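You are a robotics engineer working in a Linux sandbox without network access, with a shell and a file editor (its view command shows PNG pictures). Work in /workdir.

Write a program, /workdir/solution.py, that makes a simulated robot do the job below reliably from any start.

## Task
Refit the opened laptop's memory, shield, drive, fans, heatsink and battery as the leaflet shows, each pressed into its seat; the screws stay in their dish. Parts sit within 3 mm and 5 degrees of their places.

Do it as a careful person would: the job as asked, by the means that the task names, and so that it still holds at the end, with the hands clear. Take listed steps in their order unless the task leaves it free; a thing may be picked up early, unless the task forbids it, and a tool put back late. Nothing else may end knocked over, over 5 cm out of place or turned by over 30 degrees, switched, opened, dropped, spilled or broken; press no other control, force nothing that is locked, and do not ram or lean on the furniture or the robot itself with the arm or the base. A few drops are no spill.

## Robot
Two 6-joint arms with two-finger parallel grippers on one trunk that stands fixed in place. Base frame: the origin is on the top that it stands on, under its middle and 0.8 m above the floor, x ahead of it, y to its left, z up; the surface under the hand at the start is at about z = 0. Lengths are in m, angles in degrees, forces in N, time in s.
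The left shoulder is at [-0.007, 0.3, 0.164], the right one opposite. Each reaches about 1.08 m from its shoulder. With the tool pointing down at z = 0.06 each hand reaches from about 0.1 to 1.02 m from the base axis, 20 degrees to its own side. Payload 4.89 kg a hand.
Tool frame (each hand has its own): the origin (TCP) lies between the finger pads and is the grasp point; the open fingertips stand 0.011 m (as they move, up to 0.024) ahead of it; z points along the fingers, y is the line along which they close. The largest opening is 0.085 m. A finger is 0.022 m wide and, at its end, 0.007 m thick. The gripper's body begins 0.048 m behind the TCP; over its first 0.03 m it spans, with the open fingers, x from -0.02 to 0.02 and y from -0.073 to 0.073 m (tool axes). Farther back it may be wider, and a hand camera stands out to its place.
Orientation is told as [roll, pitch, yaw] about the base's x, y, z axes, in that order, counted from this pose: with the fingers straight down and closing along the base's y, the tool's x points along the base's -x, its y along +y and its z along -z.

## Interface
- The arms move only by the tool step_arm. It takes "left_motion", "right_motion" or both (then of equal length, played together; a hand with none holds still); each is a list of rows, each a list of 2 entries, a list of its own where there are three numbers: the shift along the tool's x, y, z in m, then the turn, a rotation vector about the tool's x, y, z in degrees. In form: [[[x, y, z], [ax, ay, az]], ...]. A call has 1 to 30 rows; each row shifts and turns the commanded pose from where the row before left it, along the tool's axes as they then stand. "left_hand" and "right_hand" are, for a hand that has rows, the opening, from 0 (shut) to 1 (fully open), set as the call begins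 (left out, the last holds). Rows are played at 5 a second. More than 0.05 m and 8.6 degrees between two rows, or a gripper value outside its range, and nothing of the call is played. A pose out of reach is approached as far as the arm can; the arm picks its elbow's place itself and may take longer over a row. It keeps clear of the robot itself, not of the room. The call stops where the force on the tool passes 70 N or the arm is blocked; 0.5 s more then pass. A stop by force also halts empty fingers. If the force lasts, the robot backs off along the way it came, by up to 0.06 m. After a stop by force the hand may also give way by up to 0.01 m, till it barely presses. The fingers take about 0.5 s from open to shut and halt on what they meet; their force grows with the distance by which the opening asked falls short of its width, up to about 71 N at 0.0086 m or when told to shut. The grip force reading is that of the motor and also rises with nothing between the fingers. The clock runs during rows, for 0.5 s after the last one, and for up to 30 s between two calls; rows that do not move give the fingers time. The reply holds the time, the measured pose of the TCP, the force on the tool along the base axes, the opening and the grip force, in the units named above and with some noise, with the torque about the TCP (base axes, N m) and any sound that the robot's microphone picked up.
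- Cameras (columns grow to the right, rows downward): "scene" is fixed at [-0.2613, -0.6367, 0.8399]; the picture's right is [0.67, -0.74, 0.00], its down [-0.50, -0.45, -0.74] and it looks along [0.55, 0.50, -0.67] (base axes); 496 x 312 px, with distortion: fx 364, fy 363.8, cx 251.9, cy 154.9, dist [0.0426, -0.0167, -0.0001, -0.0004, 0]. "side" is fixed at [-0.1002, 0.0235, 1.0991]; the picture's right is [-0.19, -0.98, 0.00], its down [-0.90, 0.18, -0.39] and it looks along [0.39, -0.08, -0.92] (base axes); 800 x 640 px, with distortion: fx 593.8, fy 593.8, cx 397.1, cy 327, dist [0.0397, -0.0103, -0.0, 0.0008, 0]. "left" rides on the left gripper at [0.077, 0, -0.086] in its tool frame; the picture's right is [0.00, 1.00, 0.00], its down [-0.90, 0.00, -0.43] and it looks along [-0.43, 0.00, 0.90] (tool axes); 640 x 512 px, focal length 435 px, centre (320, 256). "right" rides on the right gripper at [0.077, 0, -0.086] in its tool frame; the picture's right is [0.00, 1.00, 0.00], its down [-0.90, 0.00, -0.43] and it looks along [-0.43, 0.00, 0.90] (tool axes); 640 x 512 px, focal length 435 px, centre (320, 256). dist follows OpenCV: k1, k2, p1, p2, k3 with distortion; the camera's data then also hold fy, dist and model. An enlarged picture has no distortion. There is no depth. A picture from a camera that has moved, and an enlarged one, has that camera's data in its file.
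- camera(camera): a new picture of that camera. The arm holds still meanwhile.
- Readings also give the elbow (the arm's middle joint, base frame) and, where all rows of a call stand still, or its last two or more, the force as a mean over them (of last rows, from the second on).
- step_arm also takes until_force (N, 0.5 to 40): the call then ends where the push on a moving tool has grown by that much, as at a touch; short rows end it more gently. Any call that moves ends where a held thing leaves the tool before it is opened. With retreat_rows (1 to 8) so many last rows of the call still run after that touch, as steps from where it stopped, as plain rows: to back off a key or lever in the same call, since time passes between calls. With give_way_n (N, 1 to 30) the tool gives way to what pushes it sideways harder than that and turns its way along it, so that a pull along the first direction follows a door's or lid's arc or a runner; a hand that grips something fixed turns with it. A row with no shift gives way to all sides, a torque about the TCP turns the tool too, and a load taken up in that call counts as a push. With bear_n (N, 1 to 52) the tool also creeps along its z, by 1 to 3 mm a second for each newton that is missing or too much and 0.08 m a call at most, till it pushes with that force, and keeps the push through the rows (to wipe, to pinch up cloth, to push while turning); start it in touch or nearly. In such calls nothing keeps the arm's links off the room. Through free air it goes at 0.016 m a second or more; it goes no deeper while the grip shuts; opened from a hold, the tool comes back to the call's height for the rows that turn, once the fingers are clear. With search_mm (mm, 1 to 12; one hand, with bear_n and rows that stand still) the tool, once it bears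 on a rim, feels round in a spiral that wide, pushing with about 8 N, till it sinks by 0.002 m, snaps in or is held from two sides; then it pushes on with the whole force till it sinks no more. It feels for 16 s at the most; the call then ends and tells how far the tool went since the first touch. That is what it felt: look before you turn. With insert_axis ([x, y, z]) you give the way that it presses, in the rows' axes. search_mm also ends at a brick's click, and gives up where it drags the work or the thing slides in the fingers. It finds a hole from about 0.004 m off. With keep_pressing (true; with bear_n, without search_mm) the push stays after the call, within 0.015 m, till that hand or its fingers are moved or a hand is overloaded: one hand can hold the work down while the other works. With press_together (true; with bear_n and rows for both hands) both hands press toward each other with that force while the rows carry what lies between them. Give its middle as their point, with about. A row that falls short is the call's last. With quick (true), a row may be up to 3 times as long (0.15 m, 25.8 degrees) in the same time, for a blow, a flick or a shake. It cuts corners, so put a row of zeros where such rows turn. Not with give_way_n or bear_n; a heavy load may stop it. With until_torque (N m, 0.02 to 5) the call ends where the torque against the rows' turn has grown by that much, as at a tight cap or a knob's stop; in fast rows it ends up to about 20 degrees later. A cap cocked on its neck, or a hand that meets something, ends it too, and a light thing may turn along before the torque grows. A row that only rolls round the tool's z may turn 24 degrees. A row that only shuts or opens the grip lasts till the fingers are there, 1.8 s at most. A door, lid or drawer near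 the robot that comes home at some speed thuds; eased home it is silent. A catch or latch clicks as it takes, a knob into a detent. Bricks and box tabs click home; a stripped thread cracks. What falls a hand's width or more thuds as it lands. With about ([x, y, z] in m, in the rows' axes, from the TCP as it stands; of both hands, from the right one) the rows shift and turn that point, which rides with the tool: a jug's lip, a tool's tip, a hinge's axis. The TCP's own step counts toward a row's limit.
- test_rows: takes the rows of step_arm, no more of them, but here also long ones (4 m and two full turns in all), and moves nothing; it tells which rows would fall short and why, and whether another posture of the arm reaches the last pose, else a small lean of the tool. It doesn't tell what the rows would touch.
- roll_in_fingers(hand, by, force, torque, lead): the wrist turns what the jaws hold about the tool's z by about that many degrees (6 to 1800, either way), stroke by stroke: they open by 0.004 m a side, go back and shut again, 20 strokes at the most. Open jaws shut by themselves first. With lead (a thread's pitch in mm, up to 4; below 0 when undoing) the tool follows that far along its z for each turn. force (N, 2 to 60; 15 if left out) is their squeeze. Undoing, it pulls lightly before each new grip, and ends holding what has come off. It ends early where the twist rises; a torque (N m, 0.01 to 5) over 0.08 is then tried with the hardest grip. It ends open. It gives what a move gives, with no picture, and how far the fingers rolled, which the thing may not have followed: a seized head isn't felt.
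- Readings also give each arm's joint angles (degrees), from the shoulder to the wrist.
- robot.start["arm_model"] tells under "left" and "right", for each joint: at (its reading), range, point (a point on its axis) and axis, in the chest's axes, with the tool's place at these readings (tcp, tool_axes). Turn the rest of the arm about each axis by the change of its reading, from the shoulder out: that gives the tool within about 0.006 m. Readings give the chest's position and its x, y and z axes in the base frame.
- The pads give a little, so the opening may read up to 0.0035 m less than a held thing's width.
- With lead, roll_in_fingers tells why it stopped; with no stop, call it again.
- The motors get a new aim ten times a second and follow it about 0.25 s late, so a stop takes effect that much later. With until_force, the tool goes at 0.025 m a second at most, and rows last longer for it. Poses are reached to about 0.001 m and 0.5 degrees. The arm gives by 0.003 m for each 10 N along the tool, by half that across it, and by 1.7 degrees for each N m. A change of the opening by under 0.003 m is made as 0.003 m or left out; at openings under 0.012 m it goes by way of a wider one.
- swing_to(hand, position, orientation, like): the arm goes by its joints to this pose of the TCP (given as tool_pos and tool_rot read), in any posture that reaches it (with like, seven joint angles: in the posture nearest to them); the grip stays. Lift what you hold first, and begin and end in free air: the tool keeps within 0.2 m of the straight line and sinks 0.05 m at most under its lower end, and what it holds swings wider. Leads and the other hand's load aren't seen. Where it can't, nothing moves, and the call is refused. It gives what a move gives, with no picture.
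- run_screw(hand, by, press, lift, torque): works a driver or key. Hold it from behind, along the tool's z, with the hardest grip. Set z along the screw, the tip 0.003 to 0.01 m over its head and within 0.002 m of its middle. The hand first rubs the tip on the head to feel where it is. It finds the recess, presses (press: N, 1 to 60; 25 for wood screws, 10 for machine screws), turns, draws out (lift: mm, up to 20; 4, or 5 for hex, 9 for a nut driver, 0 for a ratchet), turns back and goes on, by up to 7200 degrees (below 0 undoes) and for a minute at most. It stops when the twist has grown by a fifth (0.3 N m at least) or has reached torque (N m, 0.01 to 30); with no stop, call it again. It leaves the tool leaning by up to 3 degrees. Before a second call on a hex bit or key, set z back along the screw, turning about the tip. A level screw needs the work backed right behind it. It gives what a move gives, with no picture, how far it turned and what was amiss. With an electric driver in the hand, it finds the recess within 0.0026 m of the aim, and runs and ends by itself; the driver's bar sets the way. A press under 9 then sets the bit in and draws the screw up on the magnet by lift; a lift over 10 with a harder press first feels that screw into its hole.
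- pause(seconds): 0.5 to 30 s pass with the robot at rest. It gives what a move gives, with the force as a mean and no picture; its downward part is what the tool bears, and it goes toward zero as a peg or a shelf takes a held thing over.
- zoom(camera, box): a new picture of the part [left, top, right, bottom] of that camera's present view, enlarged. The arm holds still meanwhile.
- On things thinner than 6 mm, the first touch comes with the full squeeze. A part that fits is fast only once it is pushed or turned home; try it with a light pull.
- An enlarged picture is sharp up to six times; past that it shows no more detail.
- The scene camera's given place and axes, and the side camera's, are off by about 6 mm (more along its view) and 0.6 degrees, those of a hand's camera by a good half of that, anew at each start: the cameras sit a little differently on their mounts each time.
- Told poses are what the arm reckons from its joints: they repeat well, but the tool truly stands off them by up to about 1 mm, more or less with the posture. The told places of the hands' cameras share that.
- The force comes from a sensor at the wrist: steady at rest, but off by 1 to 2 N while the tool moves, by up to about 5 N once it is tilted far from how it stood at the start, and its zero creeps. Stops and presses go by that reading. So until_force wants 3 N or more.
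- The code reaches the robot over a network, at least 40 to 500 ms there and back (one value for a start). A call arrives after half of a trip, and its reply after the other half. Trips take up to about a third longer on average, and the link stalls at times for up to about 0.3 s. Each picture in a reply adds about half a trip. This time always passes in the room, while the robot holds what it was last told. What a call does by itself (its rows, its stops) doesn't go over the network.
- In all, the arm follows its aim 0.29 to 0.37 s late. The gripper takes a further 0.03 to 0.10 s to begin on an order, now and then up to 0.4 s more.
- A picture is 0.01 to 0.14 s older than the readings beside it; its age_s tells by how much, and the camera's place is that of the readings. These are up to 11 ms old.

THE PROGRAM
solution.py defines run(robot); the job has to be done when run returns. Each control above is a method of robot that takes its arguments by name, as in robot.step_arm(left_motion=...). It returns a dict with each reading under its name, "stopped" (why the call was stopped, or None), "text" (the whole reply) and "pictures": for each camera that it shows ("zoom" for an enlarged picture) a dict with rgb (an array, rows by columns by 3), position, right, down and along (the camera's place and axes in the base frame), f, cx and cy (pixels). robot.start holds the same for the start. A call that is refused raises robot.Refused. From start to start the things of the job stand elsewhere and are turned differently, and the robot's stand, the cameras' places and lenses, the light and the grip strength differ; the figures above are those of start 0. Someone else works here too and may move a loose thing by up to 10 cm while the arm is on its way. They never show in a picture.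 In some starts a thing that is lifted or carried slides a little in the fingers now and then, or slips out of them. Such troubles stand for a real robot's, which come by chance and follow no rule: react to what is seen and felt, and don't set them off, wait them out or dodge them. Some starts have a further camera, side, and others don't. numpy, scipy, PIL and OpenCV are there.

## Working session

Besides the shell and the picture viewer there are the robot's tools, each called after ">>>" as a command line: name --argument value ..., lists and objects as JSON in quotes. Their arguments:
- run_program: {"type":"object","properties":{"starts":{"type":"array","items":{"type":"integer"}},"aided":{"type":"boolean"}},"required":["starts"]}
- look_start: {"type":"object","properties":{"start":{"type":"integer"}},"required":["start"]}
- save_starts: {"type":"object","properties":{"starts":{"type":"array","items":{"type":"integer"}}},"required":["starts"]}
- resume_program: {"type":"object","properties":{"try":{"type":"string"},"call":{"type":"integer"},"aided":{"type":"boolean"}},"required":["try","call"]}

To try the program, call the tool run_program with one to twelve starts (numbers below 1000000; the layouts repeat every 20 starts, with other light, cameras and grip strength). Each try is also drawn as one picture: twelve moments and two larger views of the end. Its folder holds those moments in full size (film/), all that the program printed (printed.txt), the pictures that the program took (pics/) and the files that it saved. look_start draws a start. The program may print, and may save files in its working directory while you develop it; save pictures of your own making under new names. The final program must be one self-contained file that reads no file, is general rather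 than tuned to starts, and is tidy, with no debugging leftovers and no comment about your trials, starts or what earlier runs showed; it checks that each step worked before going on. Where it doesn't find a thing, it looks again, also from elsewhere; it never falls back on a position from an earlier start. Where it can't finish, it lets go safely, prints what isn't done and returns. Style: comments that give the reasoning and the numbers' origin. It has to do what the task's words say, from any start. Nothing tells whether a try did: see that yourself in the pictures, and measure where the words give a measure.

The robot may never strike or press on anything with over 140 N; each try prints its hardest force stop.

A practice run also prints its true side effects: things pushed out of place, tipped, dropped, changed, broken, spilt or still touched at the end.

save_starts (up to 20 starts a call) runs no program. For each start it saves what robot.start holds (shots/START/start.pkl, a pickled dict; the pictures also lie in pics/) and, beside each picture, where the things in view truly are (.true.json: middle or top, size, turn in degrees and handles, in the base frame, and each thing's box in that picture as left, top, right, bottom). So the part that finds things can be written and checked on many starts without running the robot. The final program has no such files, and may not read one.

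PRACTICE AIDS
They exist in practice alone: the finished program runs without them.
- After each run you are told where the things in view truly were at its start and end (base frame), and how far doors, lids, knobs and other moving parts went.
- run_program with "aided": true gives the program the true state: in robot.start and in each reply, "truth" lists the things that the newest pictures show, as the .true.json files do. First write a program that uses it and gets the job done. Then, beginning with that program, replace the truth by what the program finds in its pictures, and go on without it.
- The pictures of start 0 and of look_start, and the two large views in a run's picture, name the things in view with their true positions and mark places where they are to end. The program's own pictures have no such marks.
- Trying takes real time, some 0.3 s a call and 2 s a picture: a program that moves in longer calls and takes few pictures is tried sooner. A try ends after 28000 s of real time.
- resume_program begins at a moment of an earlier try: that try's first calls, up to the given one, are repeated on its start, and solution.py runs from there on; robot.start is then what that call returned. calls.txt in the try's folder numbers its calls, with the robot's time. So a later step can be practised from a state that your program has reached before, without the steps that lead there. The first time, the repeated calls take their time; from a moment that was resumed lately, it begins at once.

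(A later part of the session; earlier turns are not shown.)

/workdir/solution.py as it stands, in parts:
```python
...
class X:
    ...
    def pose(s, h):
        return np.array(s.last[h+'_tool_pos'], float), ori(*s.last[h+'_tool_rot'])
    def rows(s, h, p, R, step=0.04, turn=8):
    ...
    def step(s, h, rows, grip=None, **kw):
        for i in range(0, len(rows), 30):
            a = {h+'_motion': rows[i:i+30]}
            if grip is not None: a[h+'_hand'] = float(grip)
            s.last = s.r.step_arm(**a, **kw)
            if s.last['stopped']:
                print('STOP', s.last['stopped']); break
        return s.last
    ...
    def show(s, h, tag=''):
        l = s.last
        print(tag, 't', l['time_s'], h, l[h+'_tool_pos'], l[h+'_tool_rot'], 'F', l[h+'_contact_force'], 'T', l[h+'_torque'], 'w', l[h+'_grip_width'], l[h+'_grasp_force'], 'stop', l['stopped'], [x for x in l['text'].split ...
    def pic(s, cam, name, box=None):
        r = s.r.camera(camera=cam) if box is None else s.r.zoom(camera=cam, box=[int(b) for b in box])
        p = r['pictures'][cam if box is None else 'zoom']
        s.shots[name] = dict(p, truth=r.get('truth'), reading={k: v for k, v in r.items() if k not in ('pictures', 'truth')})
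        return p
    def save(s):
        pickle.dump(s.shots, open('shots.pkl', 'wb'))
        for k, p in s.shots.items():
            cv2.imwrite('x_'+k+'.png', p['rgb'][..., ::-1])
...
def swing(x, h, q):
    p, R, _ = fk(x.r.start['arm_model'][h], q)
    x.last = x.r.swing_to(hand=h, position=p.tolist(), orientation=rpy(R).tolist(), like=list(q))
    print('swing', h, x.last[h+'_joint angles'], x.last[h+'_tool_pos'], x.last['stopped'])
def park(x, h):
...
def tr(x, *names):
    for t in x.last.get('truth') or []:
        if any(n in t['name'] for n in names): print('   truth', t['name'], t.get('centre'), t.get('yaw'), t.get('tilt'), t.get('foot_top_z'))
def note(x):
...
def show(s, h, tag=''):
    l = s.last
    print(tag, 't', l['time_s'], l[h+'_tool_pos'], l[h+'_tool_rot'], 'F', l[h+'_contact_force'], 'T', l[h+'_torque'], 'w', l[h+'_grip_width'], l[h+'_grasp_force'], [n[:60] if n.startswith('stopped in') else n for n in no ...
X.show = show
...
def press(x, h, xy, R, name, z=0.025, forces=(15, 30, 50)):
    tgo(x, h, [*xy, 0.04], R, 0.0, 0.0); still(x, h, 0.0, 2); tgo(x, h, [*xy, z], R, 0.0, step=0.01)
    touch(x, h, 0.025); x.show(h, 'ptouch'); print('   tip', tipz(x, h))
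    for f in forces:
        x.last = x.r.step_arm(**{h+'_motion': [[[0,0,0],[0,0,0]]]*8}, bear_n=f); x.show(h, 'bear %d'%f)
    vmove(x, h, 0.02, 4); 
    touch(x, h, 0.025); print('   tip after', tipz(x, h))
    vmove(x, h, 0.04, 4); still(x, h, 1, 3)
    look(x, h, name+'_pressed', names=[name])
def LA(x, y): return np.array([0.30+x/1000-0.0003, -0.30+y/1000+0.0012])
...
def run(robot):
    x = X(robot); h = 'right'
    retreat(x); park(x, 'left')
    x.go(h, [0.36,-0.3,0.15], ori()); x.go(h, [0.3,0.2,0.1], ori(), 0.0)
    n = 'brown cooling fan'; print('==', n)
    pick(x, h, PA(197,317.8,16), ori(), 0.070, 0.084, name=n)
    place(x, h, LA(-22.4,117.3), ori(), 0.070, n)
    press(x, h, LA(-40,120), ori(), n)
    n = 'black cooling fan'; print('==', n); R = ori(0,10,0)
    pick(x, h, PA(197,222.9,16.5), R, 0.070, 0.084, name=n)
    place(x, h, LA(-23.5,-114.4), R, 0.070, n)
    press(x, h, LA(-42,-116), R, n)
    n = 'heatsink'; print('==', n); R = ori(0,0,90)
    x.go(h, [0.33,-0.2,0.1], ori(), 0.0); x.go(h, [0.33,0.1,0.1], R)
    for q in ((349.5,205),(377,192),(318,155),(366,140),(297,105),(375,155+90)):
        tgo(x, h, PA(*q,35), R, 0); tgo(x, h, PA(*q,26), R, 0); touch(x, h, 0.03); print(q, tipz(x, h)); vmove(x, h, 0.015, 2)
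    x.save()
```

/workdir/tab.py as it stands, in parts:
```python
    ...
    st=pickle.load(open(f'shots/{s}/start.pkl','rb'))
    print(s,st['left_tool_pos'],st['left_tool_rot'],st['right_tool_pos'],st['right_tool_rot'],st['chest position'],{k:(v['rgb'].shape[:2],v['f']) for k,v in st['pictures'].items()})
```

```bash
mkdir -p /workdir/src && cd /workdir && cat > src/m0.py <<'E'
import numpy as np, cv2, pickle, os, sys, time
from scipy.spatial.transform import Rotation
np.set_printoptions(precision=4, suppress=True, linewidth=160)
UP = np.array([0., 0., 1.])
STILL = [[0, 0, 0], [0, 0, 0]]
class Trouble(Exception): pass
def attitude(yaw, lean=0., roll=0.):
    return Rotation.from_euler('xyz', [roll, lean, yaw], degrees=True).as_matrix() * [-1, 1, -1]
def wrap(a): return (a + 180) % 360 - 180
def tip_ahead(w):
    return np.sqrt(0.055 ** 2 - (w / 2 - 0.006) ** 2) - 0.0307
class Link:
    def __init__(self, robot):
        self.robot, self.now, self.snaps = robot, robot.start, 0
        self.shots = {}
    def call(self, name, **kw):
        self.now = getattr(self.robot, name)(**kw)
        self.snaps += self.now['text'].count('snap')
        return self.now
class Arm:
    def __init__(self, link, name):
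        self.link, self.name = link, name
        self.side = 1 if name == 'left' else -1
        start = link.robot.start
        self.base = np.add(start['chest position'], start['arm_model'][name]['point'][0])
    def read(self, what): return self.link.now[self.name + '_' + what]
    @property
    def position(self): return np.array(self.read('tool_pos'), float)
    @property
    def axes(self):
        roll, lean, yaw = self.read('tool_rot')
        return attitude(yaw, lean, roll)
    @property
    def tip(self): return self.position + self.axes[:, 2] * tip_ahead(self.read('grip_width'))
    def posture(self, p, R):
        w = p - 0.242 * R[:, 2] - self.base
        r = np.hypot(w[0], w[1])
        h = np.arctan2(w[1], w[0]) + self.side * np.arcsin(min(1, 0.134 / r))
        link = np.cross(R[:, 2], [-np.sin(h), np.cos(h), 0])
        w = w - 0.1 * link / np.linalg.norm(link)
        out = w[0] * np.cos(h) + w[1] * np.sin(h)
        return np.degrees(h), np.hypot(out, w[2]) if out > 0.05 else 0.
    def unwound(self, yaw, p, R):
        h = self.posture(p, R)[0]
        return h + wrap(yaw - h)
    def play(self, poses, width=None, **kw):
        p0, R0 = self.position, self.axes
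        rows = []
        for p, R in poses:
            rows.append([(R0.T @ (p - p0)).tolist(), Rotation.from_matrix(R0.T @ R).as_rotvec(degrees=True).tolist()])
            p0, R0 = p, R
        return self.rows(rows, width, **kw)
    def rows(self, rows, width=None, **kw):
        if width is not None: kw[self.name + '_hand'] = float(np.clip(width / 0.085, 0, 1))
        for i in range(0, len(rows), 30):
            r = self.link.call('step_arm', **{self.name + '_motion': rows[i:i + 30]}, **kw)
            if r['stopped']: return r['stopped']
    def line(self, p, yaw, lean, step):
        p0, (roll0, lean0, yaw0) = self.position, self.read('tool_rot')
        yaw0 = self.unwound(yaw0, p0, self.axes); yaw = self.unwound(yaw, p, attitude(yaw, lean))
        a, b = np.r_[p0, yaw0, lean0, roll0], np.r_[p, yaw, lean, 0]
        n = int(max(np.linalg.norm(p - p0) / step, np.linalg.norm((b - a)[3:]) / min(7, 300 * step))) + 1
        poses = []
        for s in np.linspace(a, b, n + 1)[1:]:
            q, R = s[:3], attitude(*s[3:])
            out = (q - self.base) * [1, 1, 0]
            while self.posture(q, R)[1] < 0.165:
                q = q + 0.002 * out / np.linalg.norm(out)
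            poses.append((q, R))
        return poses
    def move(self, p, yaw, lean=0., width=None, step=0.03, **kw):
        return self.play(self.line(np.array(p, float), yaw, lean, step), width, **kw)
    def exact(self, p, yaw, lean=0.):
        R = attitude(yaw, lean)
        for i in range(4):
            if np.linalg.norm(self.position - p) < 0.00025 and Rotation.from_matrix(self.axes.T @ R).magnitude() < np.radians(0.15): break
            self.play([(p, R)])
        return i
    def shift(self, d, step=0.01, width=None, **kw):
        n = int(np.ceil(np.linalg.norm(d) / step - 1e-6))
        return self.rows([[(self.axes.T @ d / n).tolist(), [0, 0, 0]]] * n, width, **kw)
    def fingers(self, width): return self.rows([STILL] * 3, width)
    def around(self, r, a, z):
        a = np.radians(a)
        return np.array([self.base[0] + r * np.cos(a), self.base[1] + r * np.sin(a), z])
    def arc(self, to):
        d = self.position - self.base
        a0 = np.degrees(np.arctan2(d[1], d[0]))
        self.move(self.around(0.3, a0, self.position[2]), self.read('tool_rot')[2])
        self.move(self.around(0.3, a0, 0.28), a0)
        n = int(abs(to - a0) / 7) + 1
        self.play([(self.around(0.3, a, 0.28), attitude(a)) for a in np.linspace(a0, to, n + 1)[1:]])
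    def park(self):
        self.arc(125 * self.side); self.move(self.around(0.45, 130 * self.side, 0.28), 130 * self.side)
    def unpark(self):
        self.arc(-20 * self.side)
    def retreat(self):
        d = self.position[0] - 0.34
        if d > 0: self.shift(np.array([-d, self.side * 0.4 * d, 0]), 0.02)
    # development helpers
    def show(self, tag=''):
        l = self.link.now
        print(tag, 't', l['time_s'], 'tip', (self.tip*1000).round(1), self.read('tool_rot'), 'F', self.read('contact_force'), 'T', self.read('torque'), 'w', self.read('grip_width'), self.read('grasp_force'),
              [n[:50] if n.startswith('stopped in') else n for n in l['text'].split('\n') if not n.startswith(('time_s','left','right','chest','stops so'))])
    def look(self, name, names=(), box=None):
        r = self.link.call('camera', camera=self.name) if box is None else self.link.call('zoom', camera=self.name, box=box)
        self.link.shots[name] = dict(r['pictures'][self.name if box is None else 'zoom'], truth=r.get('truth'), reading={k: v for k, v in r.items() if k not in ('pictures', 'truth')})
        for t in r.get('truth') or []:
            if t['name'] in names: print('   truth', t['name'], t.get('centre'), t.get('yaw'), t.get('tilt'), t.get('foot_top_z'))
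def save(link):
    pickle.dump(link.shots, open('shots.pkl', 'wb'))
    for k, p in link.shots.items(): cv2.imwrite('x_'+k.replace(' ','_')+'.png', p['rgb'][..., ::-1])
def tcp(T, yaw, lean, w):
    """TCP that puts the lowest corner of the fingertips at height T[2], the pads' middle over T"""
    R = attitude(yaw, lean)
    return np.array(T, float) + UP*0.011*abs(np.sin(np.radians(lean))) - R[:, 2]*tip_ahead(w)
def pick(a, T, yaw, lean, w, wopen, name, squeeze=0.006):
    p = tcp(T, yaw, lean, w)
    a.move(p+UP*0.06, yaw, lean, wopen); a.exact(p+UP*0.06, yaw, lean); a.look(name+'_above', [name])
    a.move(p+UP*0.012, yaw, lean, step=0.015); print('exact', a.exact(p+UP*0.012, yaw, lean))
    a.move(p, yaw, lean, step=0.003, until_force=5); a.show('down')
    a.fingers(w-0.0005); a.show('close'); a.fingers(max(0, w-squeeze)); a.show('grip')
    a.shift(UP*0.01, 0.003); a.shift(UP*0.025); a.rows([STILL]*3); a.show('lifted')
    a.look(name+'_held', [name])
def place(a, xy, yaw, lean, w, name, z=0.024, wopen=None):
    p = tcp([*xy, z], yaw, lean, w)
    a.move(p*[1,1,0]+UP*a.position[2], yaw, lean, step=0.02); a.move(p, yaw, lean, step=0.01); print('exact', a.exact(p, yaw, lean)); a.show('hover')
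    a.look(name+'_hover', [name, 'opened laptop'])
    a.shift(-UP*(z-0.004), 0.0008, until_force=3.5); a.show('touch')
    a.look(name+'_touch', [name])
    a.fingers(wopen or w+0.005); a.show('open')
    a.shift(UP*0.04)
    a.look(name+'_free', [name])
def press(a, xy, yaw, lean, name, z=0.024, forces=(15, 30, 50), axis=False):
    p = tcp([*xy, z], yaw, lean, 0)
    a.move(p+UP*0.02, yaw, lean, 0.0); a.move(p, yaw, lean, step=0.01); a.exact(p, yaw, lean)
    a.shift(-UP*(z-0.004), 0.001, until_force=3.5); a.show('ptouch')
    kw = dict(insert_axis=(a.axes.T@-UP).tolist()) if axis else {}
    for f in forces:
        a.rows([STILL]*8, bear_n=f, **kw); a.show('bear %d'%f)
    a.shift(UP*0.02, 0.005)
    a.shift(-UP*0.03, 0.001, until_force=3.5); a.show('after')
    a.shift(UP*0.04); a.fingers(0.085)
    a.look(name+'_pressed', [name, 'opened laptop'])
def LA(x, y): return np.array([0.30+x/1000-0.0003, -0.30+y/1000+0.0012])
def PA(x, y, z): return [x/1000, (y-0.9)/1000, z/1000]
E
cat > e10.py <<'E'
def run(robot):
    k = Link(robot); L, a = Arm(k, 'left'), Arm(k, 'right')
    L.retreat(); a.retreat(); L.park(); L.show('parked'); print(L.read('joint angles'))
    a.move([0.33,-0.3,0.15], 0); a.move([0.3,0.2,0.1], 0)
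    try:
        n = 'brown cooling fan'; print('==', n)
        pick(a, PA(197,317.8,16), 0, 0, 0.070, 0.084, n)
        place(a, LA(-22.4,117.3), 0, 0, 0.070, n)
        press(a, LA(-45,120), 0, 0, n)
        n = 'black cooling fan'; print('==', n)
        pick(a, PA(197,222.9,15), 0, 12, 0.070, 0.084, n)
        place(a, LA(-23.5,-114.4), 0, 12, 0.070, n)
        press(a, LA(-45,-116), 0, 12, n, axis=True)
    except Exception as e: print('ERR', repr(e))
    save(k)
E
cat src/m0.py e10.py > solution.py
```

```text
(no output)
```

>>> run_program --starts '[4]' --aided true

```text
start 4: the program ran to its end; ended at 27 s after 14 calls; force stops 0; side effects: none; picture: runs/018_start4/film.png
truly, at the start (base frame, m): memory module middle [0.235, 0.12, 0.016], turned -90.0 degrees; memory shield middle [0.17, 0.12, 0.013], turned -90.0 degrees; teal ssd middle [0.203, 0.025, 0.016], turned 0.0 degrees; brown cooling fan middle [0.191, 0.317, 0.018], turned -90.0 degrees; black cooling fan middle [0.195, 0.227, 0.018], turned -90.0 degrees; heatsink middle [0.342, 0.181, 0.016], turned -90.0 degrees; laptop battery middle [0.474, -0.43, 0.005], turned -90.0 degrees; keyboard ribbon cable middle [0.338, -0.314, 0.009], turned to -0.0 degrees (shut 0.0, open 50.0); sensor ribbon cable middle [0.327, -0.35, 0.01], turned to -0.0 degrees (shut 0.0, open 50.0); backlight ribbon cable middle [0.326, -0.339, 0.01], turned to -0.0 degrees (shut 0.0, open 50.0); usb board ribbon cable middle [0.331, -0.38, 0.009], turned to -0.0 degrees (shut 0.0, open 50.0); red antenna lead middle [0.362, -0.503, 0.045], turned to 150.0 degrees (shut 0.0, open 150.0); touchpad ribbon cable middle [0.338, -0.276, 0.009], turned to -0.0 degrees (shut 0.0, open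 50.0); keyboard connector latch middle [0.314, -0.314, 0.012], turned to -0.0 degrees (shut 0.0, open 90.0); laptop lid middle [0.299, -0.3, 0.003], turned to -0.0 degrees (shut 0.0, open 135.0); opened laptop middle [0.298, -0.3, 0.012], turned -90.0 degrees
truly, at the end (base frame, m): memory module middle [0.235, 0.12, 0.016], turned -90.0 degrees; memory shield middle [0.17, 0.12, 0.013], turned -90.0 degrees; teal ssd middle [0.203, 0.025, 0.016], turned 0.0 degrees; brown cooling fan middle [0.191, 0.317, 0.018], turned -90.0 degrees; black cooling fan middle [0.195, 0.227, 0.018], turned -90.0 degrees; heatsink middle [0.342, 0.181, 0.016], turned -90.0 degrees; laptop battery middle [0.474, -0.43, 0.005], turned -90.0 degrees; left fan wheel middle [0.203, 0.32, 0.018], turned to 0.0 degrees (shut 0.0, open 360.0); right fan wheel middle [0.203, 0.22, 0.018], turned to -0.0 degrees (shut 0.0, open 360.0); laptop parts rest middle [0.265, 0.175, 0.008], turned -90.0 degrees; red screwdriver middle [0.33, -0.062, 0.007], turned 98.0 degrees; bit magnetiser middle [0.435, -0.021, 0.01], turned -90.0 degrees; white antenna lead middle [0.271, -0.104, 0.005], turned to 0.0 degrees (shut 0.0, open 150.0)
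truly, parts that move: keyboard ribbon cable turns from 0 (shut) to 50 (open) degrees: -0 at the start, -0 to -0 on the way, -0 at the end; sensor ribbon cable turns from 0 (shut) to 50 (open) degrees: -0 at the start, -0 to -0 on the way, -0 at the end; backlight ribbon cable turns from 0 (shut) to 50 (open) degrees: -0 at the start, -0 to -0 on the way, -0 at the end; usb board ribbon cable turns from 0 (shut) to 50 (open) degrees: -0 at the start, -0 to -0 on the way, -0 at the end; red antenna lead turns from 0 (shut) to 150 (open) degrees: 150 at the start, 150 to 150 on the way, 150 at the end; touchpad ribbon cable turns from 0 (shut) to 50 (open) degrees: -0 at the start, -0 to -0 on the way, -0 at the end; keyboard connector latch turns from 0 (shut) to 90 (open) degrees: -0 at the start, -0 to -0 on the way, -0 at the end; laptop lid turns from 0 (shut) to 135 (open) degrees: -0 at the start, -0 to -0 on the way, -0 at the end
parked t 15.2 tip [-229.   764.2  269.6] [0.1, 0.3, 130.1] F [0.2, -0.3, -0.9] T [0.04, 0.03, -0.01] w 0.0853 0.1 ['head pan, tilt: [-3.3, 63.2]']
[-147.2, -7.7, 0.0, 106.9, 99.0, 90.2, -17.1]
== brown cooling fan
   truth brown cooling fan [0.191, 0.317, 0.018] -90.0 0 [0.015, 0.021]
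ERR KeyError('right_tool_pos')
```

```bash
cd /workdir && cat runs/018_start4/printed.txt | cut -c1-230 | head -34; tail -3 runs/018_start4/calls.txt
```

```text
parked t 15.2 tip [-229.   764.2  269.6] [0.1, 0.3, 130.1] F [0.2, -0.3, -0.9] T [0.04, 0.03, -0.01] w 0.0853 0.1 ['head pan, tilt: [-3.3, 63.2]']
[-147.2, -7.7, 0.0, 106.9, 99.0, 90.2, -17.1]
== brown cooling fan
   truth brown cooling fan [0.191, 0.317, 0.018] -90.0 0 [0.015, 0.021]
ERR KeyError('right_tool_pos')
12 25.9 s step_arm
13 26.8 s step_arm
14 26.9 s camera
```

```bash
cd /workdir && python3 - <<'E'
s=open('src/m0.py').read()
s=s.replace("""        self.now = getattr(self.robot, name)(**kw)
""","""        self.now = {**self.now, **getattr(self.robot, name)(**kw)}
""").replace("'chest','stops so'","'chest','stops so','head'")
open('src/m0.py','w').write(s)
E
cat src/m0.py e10.py > solution.py
```

```text
(no output)
```

>>> run_program --starts '[4]' --aided true

```text
start 4: the program ran to its end; ended at 150 s after 95 calls; force stops 0; side effects: none; picture: runs/019_start4/film.png
truly, at the start (base frame, m): memory module middle [0.235, 0.12, 0.016], turned -90.0 degrees; memory shield middle [0.17, 0.12, 0.013], turned -90.0 degrees; teal ssd middle [0.203, 0.025, 0.016], turned 0.0 degrees; brown cooling fan middle [0.191, 0.317, 0.018], turned -90.0 degrees; black cooling fan middle [0.195, 0.227, 0.018], turned -90.0 degrees; heatsink middle [0.342, 0.181, 0.016], turned -90.0 degrees; laptop battery middle [0.474, -0.43, 0.005], turned -90.0 degrees; keyboard ribbon cable middle [0.338, -0.314, 0.009], turned to -0.0 degrees (shut 0.0, open 50.0); sensor ribbon cable middle [0.327, -0.35, 0.01], turned to -0.0 degrees (shut 0.0, open 50.0); backlight ribbon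 cable middle [0.326, -0.339, 0.01], turned to -0.0 degrees (shut 0.0, open 50.0); usb board ribbon cable middle [0.331, -0.38, 0.009], turned to -0.0 degrees (shut 0.0, open 50.0); red antenna lead middle [0.362, -0.503, 0.045], turned to 150.0 degrees (shut 0.0, open 150.0); touchpad ribbon cable middle [0.338, -0.276, 0.009], turned to -0.0 degrees (shut 0.0, open 50.0); keyboard connector latch middle [0.314, -0.314, 0.012], turned to -0.0 degrees (shut 0.0, open 90.0); laptop lid middle [0.299, -0.3, 0.003], turned to -0.0 degrees (shut 0.0, open 135.0); opened laptop middle [0.298, -0.3, 0.012], turned -90.0 degrees
truly, at the end (base frame, m): memory module middle [0.235, 0.12, 0.016], turned -90.0 degrees; memory shield middle [0.17, 0.12, 0.013], turned -90.0 degrees; teal ssd middle [0.203, 0.025, 0.016], turned 0.0 degrees; brown cooling fan middle [0.271, -0.182, 0.011], turned -91.0 degrees; black cooling fan middle [0.274, -0.408, 0.011], turned -90.0 degrees; heatsink middle [0.342, 0.181, 0.016], turned -90.0 degrees; laptop battery middle [0.474, -0.43, 0.005], turned -90.0 degrees; right fan wheel middle [0.282, -0.414, 0.011], turned to 1.2 degrees (shut 0.0, open 360.0); usb board connector latch middle [0.314, -0.379, 0.012], turned to -0.0 degrees (shut 0.0, open 90.0); usb board ribbon cable middle [0.331, -0.38, 0.009], turned to -0.0 degrees (shut 0.0, open 50.0); sensor connector latch middle [0.315, -0.35, 0.012], turned to -0.0 degrees (shut 0.0, open 90.0); sensor ribbon cable middle [0.327, -0.35, 0.01], turned to -0.0 degrees (shut 0.0, open 50.0); backlight ribbon cable middle [0.326, -0.339, 0.01], turned to -0.0 degrees (shut 0.0, open 50.0); keyboard connector latch middle [0.314, -0.314, 0.012], turned to -0.0 degrees (shut 0.0,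 open 90.0); opened laptop middle [0.298, -0.3, 0.012], turned -90.0 degrees; red antenna lead middle [0.362, -0.503, 0.045], turned to 150.0 degrees (shut 0.0, open 150.0)
truly, parts that move: keyboard ribbon cable turns from 0 (shut) to 50 (open) degrees: -0 at the start, -0 to -0 on the way, 0 at the end; sensor ribbon cable turns from 0 (shut) to 50 (open) degrees: -0 at the start, -0 to -0 on the way, -0 at the end; backlight ribbon cable turns from 0 (shut) to 50 (open) degrees: -0 at the start, -0 to -0 on the way, -0 at the end; usb board ribbon cable turns from 0 (shut) to 50 (open) degrees: -0 at the start, -0 to -0 on the way, -0 at the end; red antenna lead turns from 0 (shut) to 150 (open) degrees: 150 at the start, 150 to 150 on the way, 150 at the end; touchpad ribbon cable turns from 0 (shut) to 50 (open) degrees: -0 at the start, -0 to -0 on the way, 0 at the end; keyboard connector latch turns from 0 (shut) to 90 (open) degrees: -0 at the start, -0 to -0 on the way, -0 at the end; laptop lid turns from 0 (shut) to 135 (open) degrees: -0 at the start, -0 to -0 on the way, -0 at the end
 []
after t 77.6 tip [ 254.7 -178.7   13.8] [0.0, 0.4, 0.0] F [1.3, 0.3, 0.6] T [-0.05, 0.18, -0.01] w 0.0 35.9 ['stopped in row 6 (right hand): the force on the to']
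   truth brown cooling fan [0.271, -0.182, 0.011] -91.0 0 [0.008, 0.014]
   truth opened laptop [0.298, -0.3, 0.012] -90.0 0 [0.007, 0.016]
== black cooling fan
   truth black cooling fan [0.195, 0.227, 0.018] -90.0 0 [0.015, 0.021]
exact 3
down t 95.9 tip [198.4 221.9  22.5] [-0.5, 11.9, 0.0] F [0.5, -0.4, -0.5] T [0.06, 0.11, 0.0] w 0.0853 0.1 []
close t 97.7 tip [197.3 222.   17.2] [-0.1, 11.8, 0.1] F [0.2, 0.1, 0.0] T [-0.01, 0.03, 0.01] w 0.0708 2.7 ['stopped in row 3 (right hand): the held thing left']
grip t 99.4 tip [197.4 222.   17.5] [-0.1, 11.8, 0.1] F [0.5, 0.1, 0.4] T [-0.04, 0.08, 0.01] w 0.0708 48.7 []
lifted t 103.7 tip [197.4 221.5  51.9] [-0.1, 11.8, 0.1] F [0.4, 0.0, -1.2] T [0.01, 0.07, 0.01] w 0.0708 48.1 []
   truth black cooling fan [0.195, 0.226, 0.053] -91.0 0 [0.049, 0.056]
exact 3
hover t 116.9 tip [ 276.2 -412.4   26.3] [0.0, 12.0, 0.1] F [0.3, -0.4, 0.2] T [0.06, 0.02, 0.0] w 0.0708 48.7 []
   truth black cooling fan [0.274, -0.408, 0.027] -91.0 0 [0.023, 0.03]
   truth opened laptop [0.298, -0.3, 0.012] -90.0 0 [0.007, 0.016]
touch t 121.8 tip [ 276.7 -412.5   12.9] [0.1, 12.0, 0.1] F [0.6, -0.4, 1.4] T [0.1, 0.04, -0.01] w 0.0708 48.1 ['stopped in row 20 (right hand): the force on the t']
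   truth black cooling fan [0.275, -0.408, 0.013] -91.0 0 [0.01, 0.017]
open t 123.6 tip [ 277.  -412.5   14.3] [0.1, 12.0, 0.1] F [0.5, -0.4, 0.6] T [0.06, 0.06, 0.0] w 0.0752 0.1 []
   truth black cooling fan [0.274, -0.408, 0.012] -90.0 0 [0.009, 0.015]
ptouch t 135.3 tip [ 254.5 -415.2   15.4] [-0.4, 11.9, -0.5] F [1.7, 0.1, 0.1] T [0.0, 0.23, 0.01] w 0.0 38.9 ['heard: snap', 'stopped in row 13 (right hand): the force on the t']
bear 15 t 137.7 tip [ 254.4 -415.3   15.3] [-0.4, 12.1, -0.5] F [-3.6, 1.9, 17.3] T [0.07, 0.33, -0.01] w 0.0 40.9 []
bear 30 t 140.0 tip [ 254.4 -415.3   15.2] [-0.4, 12.2, -0.5] F [-6.5, 3.1, 27.9] T [0.07, 0.39, 0.0] w 0.0 40.9 []
bear 50 t 142.3 tip [ 254.4 -415.4   15.1] [-0.5, 12.3, -0.5] F [-12.3, 5.0, 48.4] T [0.1, 0.44, -0.01] w 0.0 41.1 []
after t 146.2 tip [ 254.  -414.5   15.5] [0.0, 12.1, -0.3] F [1.1, -0.6, 0.2] T [0.09, 0.1, -0.01] w 0.0 39.1 ['stopped in row 7 (right hand): the force on the to']
   truth black cooling fan [0.274, -0.408, 0.011] -90.0 0 [0.008, 0.014]
   truth opened laptop [0.298, -0.3, 0.012] -90.0 0 [0.007, 0.016]
```

```bash
cd /workdir && cat runs/019_start4/printed.txt | cut -c1-230 | head -34; tail -3 runs/019_start4/calls.txt
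```

```text
parked t 15.2 tip [-229.6  765.3  269.5] [0.1, 0.3, 130.0] F [0.3, -0.3, -0.9] T [0.04, 0.04, 0.0] w 0.0853 0.1 []
[-147.1, -7.5, 0.0, 106.7, 99.0, 90.2, -17.2]
== brown cooling fan
   truth brown cooling fan [0.191, 0.317, 0.018] -90.0 0 [0.015, 0.021]
exact 3
down t 34.2 tip [197.1 317.6  22.1] [0.1, -0.1, -0.1] F [1.1, -0.1, 0.1] T [0.02, 0.17, 0.01] w 0.0853 0.0 []
close t 35.8 tip [197.1 317.6  16.2] [0.1, -0.1, -0.1] F [1.0, -0.3, 0.1] T [0.03, 0.15, 0.01] w 0.0699 0.1 []
grip t 37.3 tip [197.1 317.5  16.4] [0.1, -0.1, -0.1] F [1.2, -0.1, 0.0] T [0.01, 0.17, 0.01] w 0.0693 32.8 []
lifted t 41.5 tip [197.1 317.5  50.4] [0.1, -0.1, -0.1] F [1.1, 0.3, -0.4] T [-0.04, 0.15, -0.01] w 0.0693 33.3 []
   truth brown cooling fan [0.191, 0.317, 0.052] -90.0 0 [0.049, 0.055]
exact 3
hover t 52.8 tip [ 277.  -181.3   23.7] [0.0, 0.0, 0.0] F [1.3, 0.4, -0.3] T [-0.04, 0.18, -0.01] w 0.0693 32.8 []
   truth brown cooling fan [0.271, -0.181, 0.025] -90.0 0 [0.022, 0.028]
   truth opened laptop [0.298, -0.3, 0.012] -90.0 0 [0.007, 0.016]
touch t 57.5 tip [ 277.  -181.4   10.5] [0.0, 0.0, 0.0] F [1.3, 0.4, 0.9] T [-0.07, 0.17, 0.01] w 0.0693 33.3 ['stopped in row 19 (right hand): the force on the t']
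   truth brown cooling fan [0.271, -0.182, 0.012] -90.0 0 [0.009, 0.015]
open t 59.2 tip [ 277.  -181.4   12.2] [0.0, 0.0, 0.0] F [1.3, 0.7, 0.4] T [-0.09, 0.18, 0.0] w 0.0748 0.1 []
   truth brown cooling fan [0.271, -0.182, 0.012] -91.0 0 [0.009, 0.015]
ptouch t 67.1 tip [ 254.8 -178.9   13.8] [0.0, 0.4, 0.0] F [1.1, -0.3, 1.3] T [0.05, 0.14, -0.01] w 0.0 41.1 ['heard: snap', 'stopped in row 13 (right hand): the force on the t']
bear 15 t 69.4 tip [ 254.9 -178.8   13.7] [0.0, 0.3, 0.0] F [-2.2, -2.0, 13.6] T [0.01, 0.17, 0.0] w 0.0 41.3 []
bear 30 t 71.8 tip [ 254.9 -178.8   13.6] [-0.1, 0.3, -0.1] F [-6.9, -4.4, 32.6] T [-0.08, 0.27, -0.03] w 0.0 40.6 []
bear 50 t 74.1 tip [ 255.  -178.8   13.6] [-0.2, 0.3, -0.1] F [-10.1, -6.1, 47.8] T [-0.14, 0.39, -0.04] w 0.0 41.0 []
after t 77.6 tip [ 254.7 -178.7   13.8] [0.0, 0.4, 0.0] F [1.3, 0.3, 0.6] T [-0.05, 0.18, -0.01] w 0.0 35.9 ['stopped in row 6 (right hand): the force on the to']
   truth brown cooling fan [0.271, -0.182, 0.011] -91.0 0 [0.008, 0.014]
   truth opened laptop [0.298, -0.3, 0.012] -90.0 0 [0.007, 0.016]
== black cooling fan
   truth black cooling fan [0.195, 0.227, 0.018] -90.0 0 [0.015, 0.021]
exact 3
down t 95.9 tip [198.4 221.9  22.5] [-0.5, 11.9, 0.0] F [0.5, -0.4, -0.5] T [0.06, 0.11, 0.0] w 0.0853 0.1 []
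close t 97.7 tip [197.3 222.   17.2] [-0.1, 11.8, 0.1] F [0.2, 0.1, 0.0] T [-0.01, 0.03, 0.01] w 0.0708 2.7 ['stopped in row 3 (right hand): the held thing left']
grip t 99.4 tip [197.4 222.   17.5] [-0.1, 11.8, 0.1] F [0.5, 0.1, 0.4] T [-0.04, 0.08, 0.01] w 0.0708 48.7 []
lifted t 103.7 tip [197.4 221.5  51.9] [-0.1, 11.8, 0.1] F [0.4, 0.0, -1.2] T [0.01, 0.07, 0.01] w 0.0708 48.1 []
   truth black cooling fan [0.195, 0.226, 0.053] -91.0 0 [0.049, 0.056]
exact 3
93 147.7 s step_arm
94 149.7 s step_arm
95 149.8 s camera
```

```bash
cd /workdir && cat > e11.py <<'E'
def run(robot):
    k = Link(robot)
    import json
    k.now = {**robot.start}
    class S: pass
    a = Arm.__new__(Arm); a.link, a.name, a.side, a.base = k, 'right', -1, np.array([0.06,-0.42,0.164])
    a.rows([STILL])
    try:
        a.move([0.33,-0.3,0.1], 0); a.move([0.33,0.1,0.1], 90)
        for q in ([0.34,0.15,0.06],[0.34,0.15,0.04],[0.3405,0.1505,0.04],[0.34,0.15,0.04]):
            a.move(q, 90, step=0.01); print('target', q)
            for i in range(5):
                print('   ', ((a.position-q)*1000).round(1), a.read('tool_rot'))
                a.play([(np.array(q), attitude(90))])
        n = 'heatsink'
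        for T, w, wo in (((339,155,15.5),0.064,0.078), ((358,197,15.5),0.050,0.064), ((349.5,205,17),0.019,0.030), ((298.5,100,15.7),0.014,0.030)):
            print('==', T)
            p = tcp(PA(*T), 90, 0, w)
            a.move(p+UP*0.04, 90, 0, wo); a.move(p+UP*0.006, 90, 0, step=0.01); a.exact(p+UP*0.006, 90)
            a.move(p, 90, 0, step=0.001, until_force=5); a.show('down')
            a.fingers(w+0.001); a.show('close'); a.fingers(w-0.008); a.show('grip'); p = a.position
            a.shift(UP*0.01, 0.002); a.shift(UP*0.015); a.rows([STILL]*4); a.show('lifted')
            a.look('held%d'%T[0], [n])
            a.shift(np.array([-0.04,0,0]), 0.02); a.shift(np.array([0.04,0,0]), 0.02); a.rows([STILL]*10); a.show('shaken'); a.look('shaken%d'%T[0], [n])
            a.move(p+UP*0.005, 90, step=0.005); a.move(p, 90, step=0.001, until_force=4); a.fingers(wo); a.shift(UP*0.03); a.look('back%d'%T[0], [n])
    except Exception as e: print('ERR', repr(e))
    save(k)
E
cat src/m0.py e11.py > solution.py
```

```text
(no output)
```

>>> resume_program --try "runs/019_start4" --call 94 --aided true

```text
start 4: the program ran to its end; ended at 295 s after 115 calls; force stops 0; side effects: none; picture: runs/020_start4/film.png
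truly, at the start (base frame, m): memory module middle [0.235, 0.12, 0.016], turned -90.0 degrees; memory shield middle [0.17, 0.12, 0.013], turned -90.0 degrees; teal ssd middle [0.203, 0.025, 0.016], turned 0.0 degrees; brown cooling fan middle [0.191, 0.317, 0.018], turned -90.0 degrees; black cooling fan middle [0.195, 0.227, 0.018], turned -90.0 degrees; heatsink middle [0.342, 0.181, 0.016], turned -90.0 degrees; laptop battery middle [0.474, -0.43, 0.005], turned -90.0 degrees; keyboard ribbon cable middle [0.338, -0.314, 0.009], turned to -0.0 degrees (shut 0.0, open 50.0); sensor ribbon cable middle [0.327, -0.35, 0.01], turned to -0.0 degrees (shut 0.0, open 50.0); backlight ribbon cable middle [0.326, -0.339, 0.01], turned to -0.0 degrees (shut 0.0, open 50.0); usb board ribbon cable middle [0.331, -0.38, 0.009], turned to -0.0 degrees (shut 0.0, open 50.0); red antenna lead middle [0.362, -0.503, 0.045], turned to 150.0 degrees (shut 0.0, open 150.0); touchpad ribbon cable middle [0.338, -0.276, 0.009], turned to -0.0 degrees (shut 0.0, open 50.0); keyboard connector latch middle [0.314, -0.314, 0.012], turned to -0.0 degrees (shut 0.0, open 90.0); laptop lid middle [0.299, -0.3, 0.003], turned to -0.0 degrees (shut 0.0, open 135.0); opened laptop middle [0.298, -0.3, 0.012], turned -90.0 degrees
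truly, at the end (base frame, m): memory module middle [0.235, 0.12, 0.016], turned -90.0 degrees; memory shield middle [0.17, 0.12, 0.013], turned -90.0 degrees; teal ssd middle [0.203, 0.025, 0.016], turned 0.0 degrees; brown cooling fan middle [0.271, -0.182, 0.011], turned -91.0 degrees; black cooling fan middle [0.274, -0.408, 0.011], turned -90.0 degrees; heatsink middle [0.339, 0.181, 0.016], turned -88.0 degrees; laptop battery middle [0.474, -0.43, 0.005], turned -90.0 degrees; laptop parts rest middle [0.265, 0.175, 0.008], turned -90.0 degrees; red screwdriver middle [0.33, -0.062, 0.007], turned 98.0 degrees; bit magnetiser middle [0.435, -0.021, 0.01], turned -90.0 degrees; white antenna lead middle [0.271, -0.104, 0.005], turned to 0.0 degrees (shut 0.0, open 150.0); left fan wheel middle [0.283, -0.179, 0.011], turned to 0.1 degrees (shut 0.0, open 360.0); laptop leaflet middle [0.58, -0.044, 0.133], turned -90.0 degrees; audio board ribbon cable middle [0.324, -0.217, 0.01], turned to -0.0 degrees (shut 0.0, open 50.0); touchpad ribbon cable middle [0.337, -0.276, 0.009], turned to -0.0 degrees (shut 0.0, open 50.0); opened laptop middle [0.298, -0.3, 0.012], turned -90.0 degrees
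truly, parts that move: keyboard ribbon cable turns from 0 (shut) to 50 (open) degrees: -0 at the start, -0 to -0 on the way, 0 at the end; sensor ribbon cable turns from 0 (shut) to 50 (open) degrees: -0 at the start, -0 to -0 on the way, -0 at the end; backlight ribbon cable turns from 0 (shut) to 50 (open) degrees: -0 at the start, -0 to -0 on the way, -0 at the end; usb board ribbon cable turns from 0 (shut) to 50 (open) degrees: -0 at the start, -0 to -0 on the way, -0 at the end; red antenna lead turns from 0 (shut) to 150 (open) degrees: 150 at the start, 150 to 150 on the way, 150 at the end; touchpad ribbon cable turns from 0 (shut) to 50 (open) degrees: -0 at the start, -0 to -0 on the way, -0 at the end; keyboard connector latch turns from 0 (shut) to 90 (open) degrees: -0 at the start, -0 to -0 on the way, -0 at the end; laptop lid turns from 0 (shut) to 135 (open) degrees: -0 at the start, -0 to -0 on the way, -0 at the end
, 0.3, 90.3] F [0.7, -0.9, -0.7] T [0.12, 0.11, 0.0] w 0.0561 0.1 []
   truth heatsink [0.343, 0.181, 0.016] -90.0 1 [0.01, 0.022]
   truth heatsink [0.343, 0.181, 0.016] -90.0 1 [0.01, 0.022]
== (358, 197, 15.5)
down t 216.9 tip [358.  196.4  19. ] [0.0, 0.1, 90.3] F [0.7, -0.4, 0.1] T [0.06, 0.1, -0.02] w 0.0645 0.0 []
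close t 218.4 tip [358.  196.4  15.8] [0.0, 0.1, 89.8] F [0.7, -0.2, 0.1] T [0.03, 0.11, -0.01] w 0.0512 0.1 []
grip t 220.2 tip [358.2 196.4  16.1] [0.1, 0.1, 89.9] F [0.3, -0.6, 4.0] T [-0.02, 0.12, 0.01] w 0.0424 0.3 []
lifted t 224.6 tip [357.9 196.6  39. ] [0.0, 0.1, 89.8] F [0.2, -0.1, -1.3] T [0.02, 0.04, -0.02] w 0.0424 0.1 []
   truth heatsink [0.343, 0.181, 0.016] -90.0 1 [0.01, 0.022]
shaken t 229.9 tip [357.2 196.6  39. ] [0.0, 0.1, 89.8] F [0.4, -0.7, -0.7] T [0.09, 0.08, 0.0] w 0.0424 0.0 []
   truth heatsink [0.343, 0.181, 0.016] -90.0 1 [0.01, 0.022]
   truth heatsink [0.343, 0.181, 0.016] -90.0 1 [0.01, 0.022]
== (349.5, 205, 17)
down t 245.8 tip [349.9 204.   17.4] [0.0, 0.1, 89.9] F [0.9, -0.3, 0.1] T [0.06, 0.12, -0.02] w 0.0304 0.1 []
close t 247.3 tip [349.9 204.   17.1] [0.0, 0.1, 89.9] F [1.2, 0.5, 0.6] T [-0.05, 0.19, -0.01] w 0.0204 0.0 []
grip t 248.8 tip [350.  204.1  17.7] [0.0, 0.2, 89.9] F [0.6, -1.3, 4.8] T [-0.01, 0.16, -0.04] w 0.0115 0.1 []
lifted t 253.3 tip [349.6 203.9  41. ] [0.0, 0.1, 89.9] F [1.3, -0.7, 0.6] T [0.1, 0.18, -0.02] w 0.0111 0.1 []
   truth heatsink [0.343, 0.181, 0.016] -90.0 1 [0.01, 0.022]
shaken t 258.6 tip [349.4 203.6  41. ] [0.0, 0.1, 89.9] F [0.0, -0.4, -0.3] T [0.05, 0.01, -0.02] w 0.0111 0.1 []
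   truth heatsink [0.343, 0.181, 0.016] -90.0 1 [0.01, 0.022]
   truth heatsink [0.343, 0.181, 0.016] -90.0 1 [0.01, 0.022]
== (298.5, 100, 15.7)
down t 274.8 tip [298.3  99.4  16.9] [0.0, 0.0, 89.9] F [1.1, -1.0, -0.2] T [0.14, 0.16, 0.0] w 0.0304 0.0 []
close t 276.6 tip [298.4  99.4  16.3] [0.0, -0.4, 89.7] F [0.9, -1.4, -0.2] T [0.17, 0.16, -0.1] w 0.0168 18.1 []
grip t 278.1 tip [298.4  99.3  16.3] [0.0, -0.5, 90.0] F [1.1, -1.3, -0.5] T [0.23, 0.16, -0.09] w 0.0168 50.7 []
lifted t 282.7 tip [298.   98.7  41. ] [0.1, -0.3, 90.1] F [0.5, 0.4, 0.0] T [-0.08, 0.09, -0.01] w 0.0067 0.0 []
   truth heatsink [0.339, 0.181, 0.016] -88.0 1 [0.01, 0.022]
shaken t 287.9 tip [297.8  98.8  41.1] [0.1, -0.3, 90.1] F [0.9, -0.2, -0.6] T [0.03, 0.14, -0.01] w 0.0067 0.1 []
   truth heatsink [0.339, 0.181, 0.016] -88.0 1 [0.01, 0.022]
   truth heatsink [0.339, 0.181, 0.016] -88.0 1 [0.01, 0.022]
```

```bash
cd /workdir && cat runs/020_start4/printed.txt | cut -c1-230 | head -52; tail -1 runs/020_start4/calls.txt
```

```text
target [0.34, 0.15, 0.06]
    [ 0.7 -0.3  0.7] [-0.2, -0.1, 89.7]
    [-0.5 -0.4  0.6] [0.3, -0.2, 90.2]
    [ 0.6 -0.4 -0.3] [-0.2, -0.2, 90.2]
    [-0.5  0.7 -0.2] [-0.2, 0.3, 89.7]
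    [-0.3 -0.3  0.6] [0.3, -0.2, 90.2]
target [0.34, 0.15, 0.04]
    [-0.2  0.5  0.4] [-0.1, -0.2, 90.3]
    [ 0.   0.6 -0.7] [0.3, 0.1, 89.8]
    [-0.4 -0.7  0.4] [-0.2, 0.1, 89.9]
    [0.6 0.  0.2] [0.3, -0.4, 90.3]
    [-0.3  0.4  0.1] [-0.3, 0.2, 89.8]
target [0.3405, 0.1505, 0.04]
    [ 0.5 -0.4  0.1] [-0.3, -0.3, 89.8]
    [ 0.5 -0.1 -0.9] [0.3, 0.2, 89.8]
    [-0.7 -0.3 -0.1] [-0.2, 0.2, 90.3]
    [ 0.4 -0.2  0. ] [0.2, -0.3, 89.8]
    [-0.6  1.   0.2] [-0.3, 0.2, 90.3]
target [0.34, 0.15, 0.04]
    [-0.3  0.3  0.1] [-0.3, 0.2, 89.8]
    [-0.2 -0.6  0. ] [0.3, 0.2, 90.3]
    [ 0.9  0.1 -0.1] [0.2, -0.3, 89.8]
    [-0.2  0.2 -0.3] [-0.4, 0.2, 90.3]
    [-0.2  0.2  0.8] [0.1, -0.3, 89.8]
== (339, 155, 15.5)
down t 188.7 tip [339.  153.9  19.8] [0.1, 0.3, 90.3] F [0.7, -0.5, 0.5] T [0.07, 0.12, 0.01] w 0.0779 0.0 []
close t 190.3 tip [339.4 154.3  17. ] [0.3, 0.3, 90.3] F [1.2, -0.9, 4.2] T [0.02, 0.25, 0.01] w 0.0651 0.3 []
grip t 191.8 tip [338.6 154.4  16.4] [0.3, 0.4, 90.4] F [-2.1, -1.7, 8.0] T [-0.12, 0.48, 0.01] w 0.0567 2.7 []
lifted t 196.3 tip [339.1 154.4  38.3] [-0.2, 0.3, 90.3] F [0.7, -0.4, -0.5] T [0.06, 0.11, -0.04] w 0.0561 0.0 []
   truth heatsink [0.343, 0.181, 0.016] -90.0 1 [0.01, 0.022]
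shaken t 201.5 tip [339.1 153.8  38.4] [-0.2, 0.3, 90.3] F [0.7, -0.9, -0.7] T [0.12, 0.11, 0.0] w 0.0561 0.1 []
   truth heatsink [0.343, 0.181, 0.016] -90.0 1 [0.01, 0.022]
   truth heatsink [0.343, 0.181, 0.016] -90.0 1 [0.01, 0.022]
== (358, 197, 15.5)
down t 216.9 tip [358.  196.4  19. ] [0.0, 0.1, 90.3] F [0.7, -0.4, 0.1] T [0.06, 0.1, -0.02] w 0.0645 0.0 []
close t 218.4 tip [358.  196.4  15.8] [0.0, 0.1, 89.8] F [0.7, -0.2, 0.1] T [0.03, 0.11, -0.01] w 0.0512 0.1 []
grip t 220.2 tip [358.2 196.4  16.1] [0.1, 0.1, 89.9] F [0.3, -0.6, 4.0] T [-0.02, 0.12, 0.01] w 0.0424 0.3 []
lifted t 224.6 tip [357.9 196.6  39. ] [0.0, 0.1, 89.8] F [0.2, -0.1, -1.3] T [0.02, 0.04, -0.02] w 0.0424 0.1 []
   truth heatsink [0.343, 0.181, 0.016] -90.0 1 [0.01, 0.022]
shaken t 229.9 tip [357.2 196.6  39. ] [0.0, 0.1, 89.8] F [0.4, -0.7, -0.7] T [0.09, 0.08, 0.0] w 0.0424 0.0 []
   truth heatsink [0.343, 0.181, 0.016] -90.0 1 [0.01, 0.022]
   truth heatsink [0.343, 0.181, 0.016] -90.0 1 [0.01, 0.022]
== (349.5, 205, 17)
down t 245.8 tip [349.9 204.   17.4] [0.0, 0.1, 89.9] F [0.9, -0.3, 0.1] T [0.06, 0.12, -0.02] w 0.0304 0.1 []
close t 247.3 tip [349.9 204.   17.1] [0.0, 0.1, 89.9] F [1.2, 0.5, 0.6] T [-0.05, 0.19, -0.01] w 0.0204 0.0 []
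grip t 248.8 tip [350.  204.1  17.7] [0.0, 0.2, 89.9] F [0.6, -1.3, 4.8] T [-0.01, 0.16, -0.04] w 0.0115 0.1 []
lifted t 253.3 tip [349.6 203.9  41. ] [0.0, 0.1, 89.9] F [1.3, -0.7, 0.6] T [0.1, 0.18, -0.02] w 0.0111 0.1 []
   truth heatsink [0.343, 0.181, 0.016] -90.0 1 [0.01, 0.022]
shaken t 258.6 tip [349.4 203.6  41. ] [0.0, 0.1, 89.9] F [0.0, -0.4, -0.3] T [0.05, 0.01, -0.02] w 0.0111 0.1 []
   truth heatsink [0.343, 0.181, 0.016] -90.0 1 [0.01, 0.022]
   truth heatsink [0.343, 0.181, 0.016] -90.0 1 [0.01, 0.022]
== (298.5, 100, 15.7)
209 294.5 s camera
```

```bash
cd /workdir && cat >> src/m0.py <<'E'
def resumed(robot, name):
    k = Link(robot)
    a = Arm.__new__(Arm); a.link, a.name, a.side = k, name, 1 if name == 'left' else -1
    a.base = np.array([0.06, 0.42*a.side, 0.164]); a.rows([STILL])
    return k, a
E
cat > e12.py <<'E'
def run(robot):
    k, a = resumed(robot, 'right')
    def err(q): return np.r_[(a.position-q)*1000, np.array(a.read('tool_rot'))-[0,0,90]].round(2)
    try:
        a.move([0.33,-0.3,0.1], 0); a.move([0.33,0.1,0.1], 90)
        q = np.array([0.34,0.15,0.06]); a.move(q, 90, step=0.01); print('arrived', err(q))
        for i in range(5):
            a.rows([STILL]*(1 if i<3 else 8)); print('  still', err(q))
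        for d in ([0,0,-.01],[0,0,-.01],[.001,0,0],[-.001,0,0],[0,.001,0],[0,-.001,0],[0,.0003,0],[0,.0003,0],[0,.0003,0],[0,0,.02]):
            q = q+d; a.rows([[(attitude(90).T@d/3).tolist(),[0,0,0]]]*3); print('  dead', d, err(q))
        for i in range(8):
            e = err(q); R = attitude(90)
            a.rows([[(R.T@e[:3]*-0.0004).tolist(), (R.T@e[3:]*-0.4).tolist()]]); print('  0.4', err(q))
        n = 'heatsink'
        for T, w, wo in (((339,157,15.5),0.064,0.072), ((358,197,15.5),0.050,0.058)):
            print('==', T)
            p = tcp(PA(*T), 90, 0, wo)
            a.move(p+UP*0.04, 90, 0, wo); a.move(p+UP*0.007, 90, 0, step=0.01)
            a.shift(-UP*0.012, 0.0007, until_force=3); a.show('down'); a.look('down%d'%T[0], [n])
            for ww in (w+0.004, w+0.001, w-0.002, w-0.008):
                a.fingers(ww); a.show('close %g'%ww)
            a.look('grip%d'%T[0], [n]); p = a.position
            a.shift(UP*0.01, 0.002); a.shift(UP*0.015); a.rows([STILL]*4); a.show('lifted')
            a.look('held%d'%T[0], [n])
            a.shift(np.array([-0.04,0,0]), 0.02); a.shift(np.array([0.04,0,0]), 0.02); a.rows([STILL]*10); a.show('shaken'); a.look('shaken%d'%T[0], [n])
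            a.move(p+UP*0.005, 90, step=0.005); a.move(p, 90, step=0.001, until_force=4); a.fingers(wo); a.shift(UP*0.03); a.look('back%d'%T[0], [n])
    except Exception as e: print('ERR', repr(e))
    save(k)
E
cat src/m0.py e12.py > solution.py
```

```text
(no output)
```

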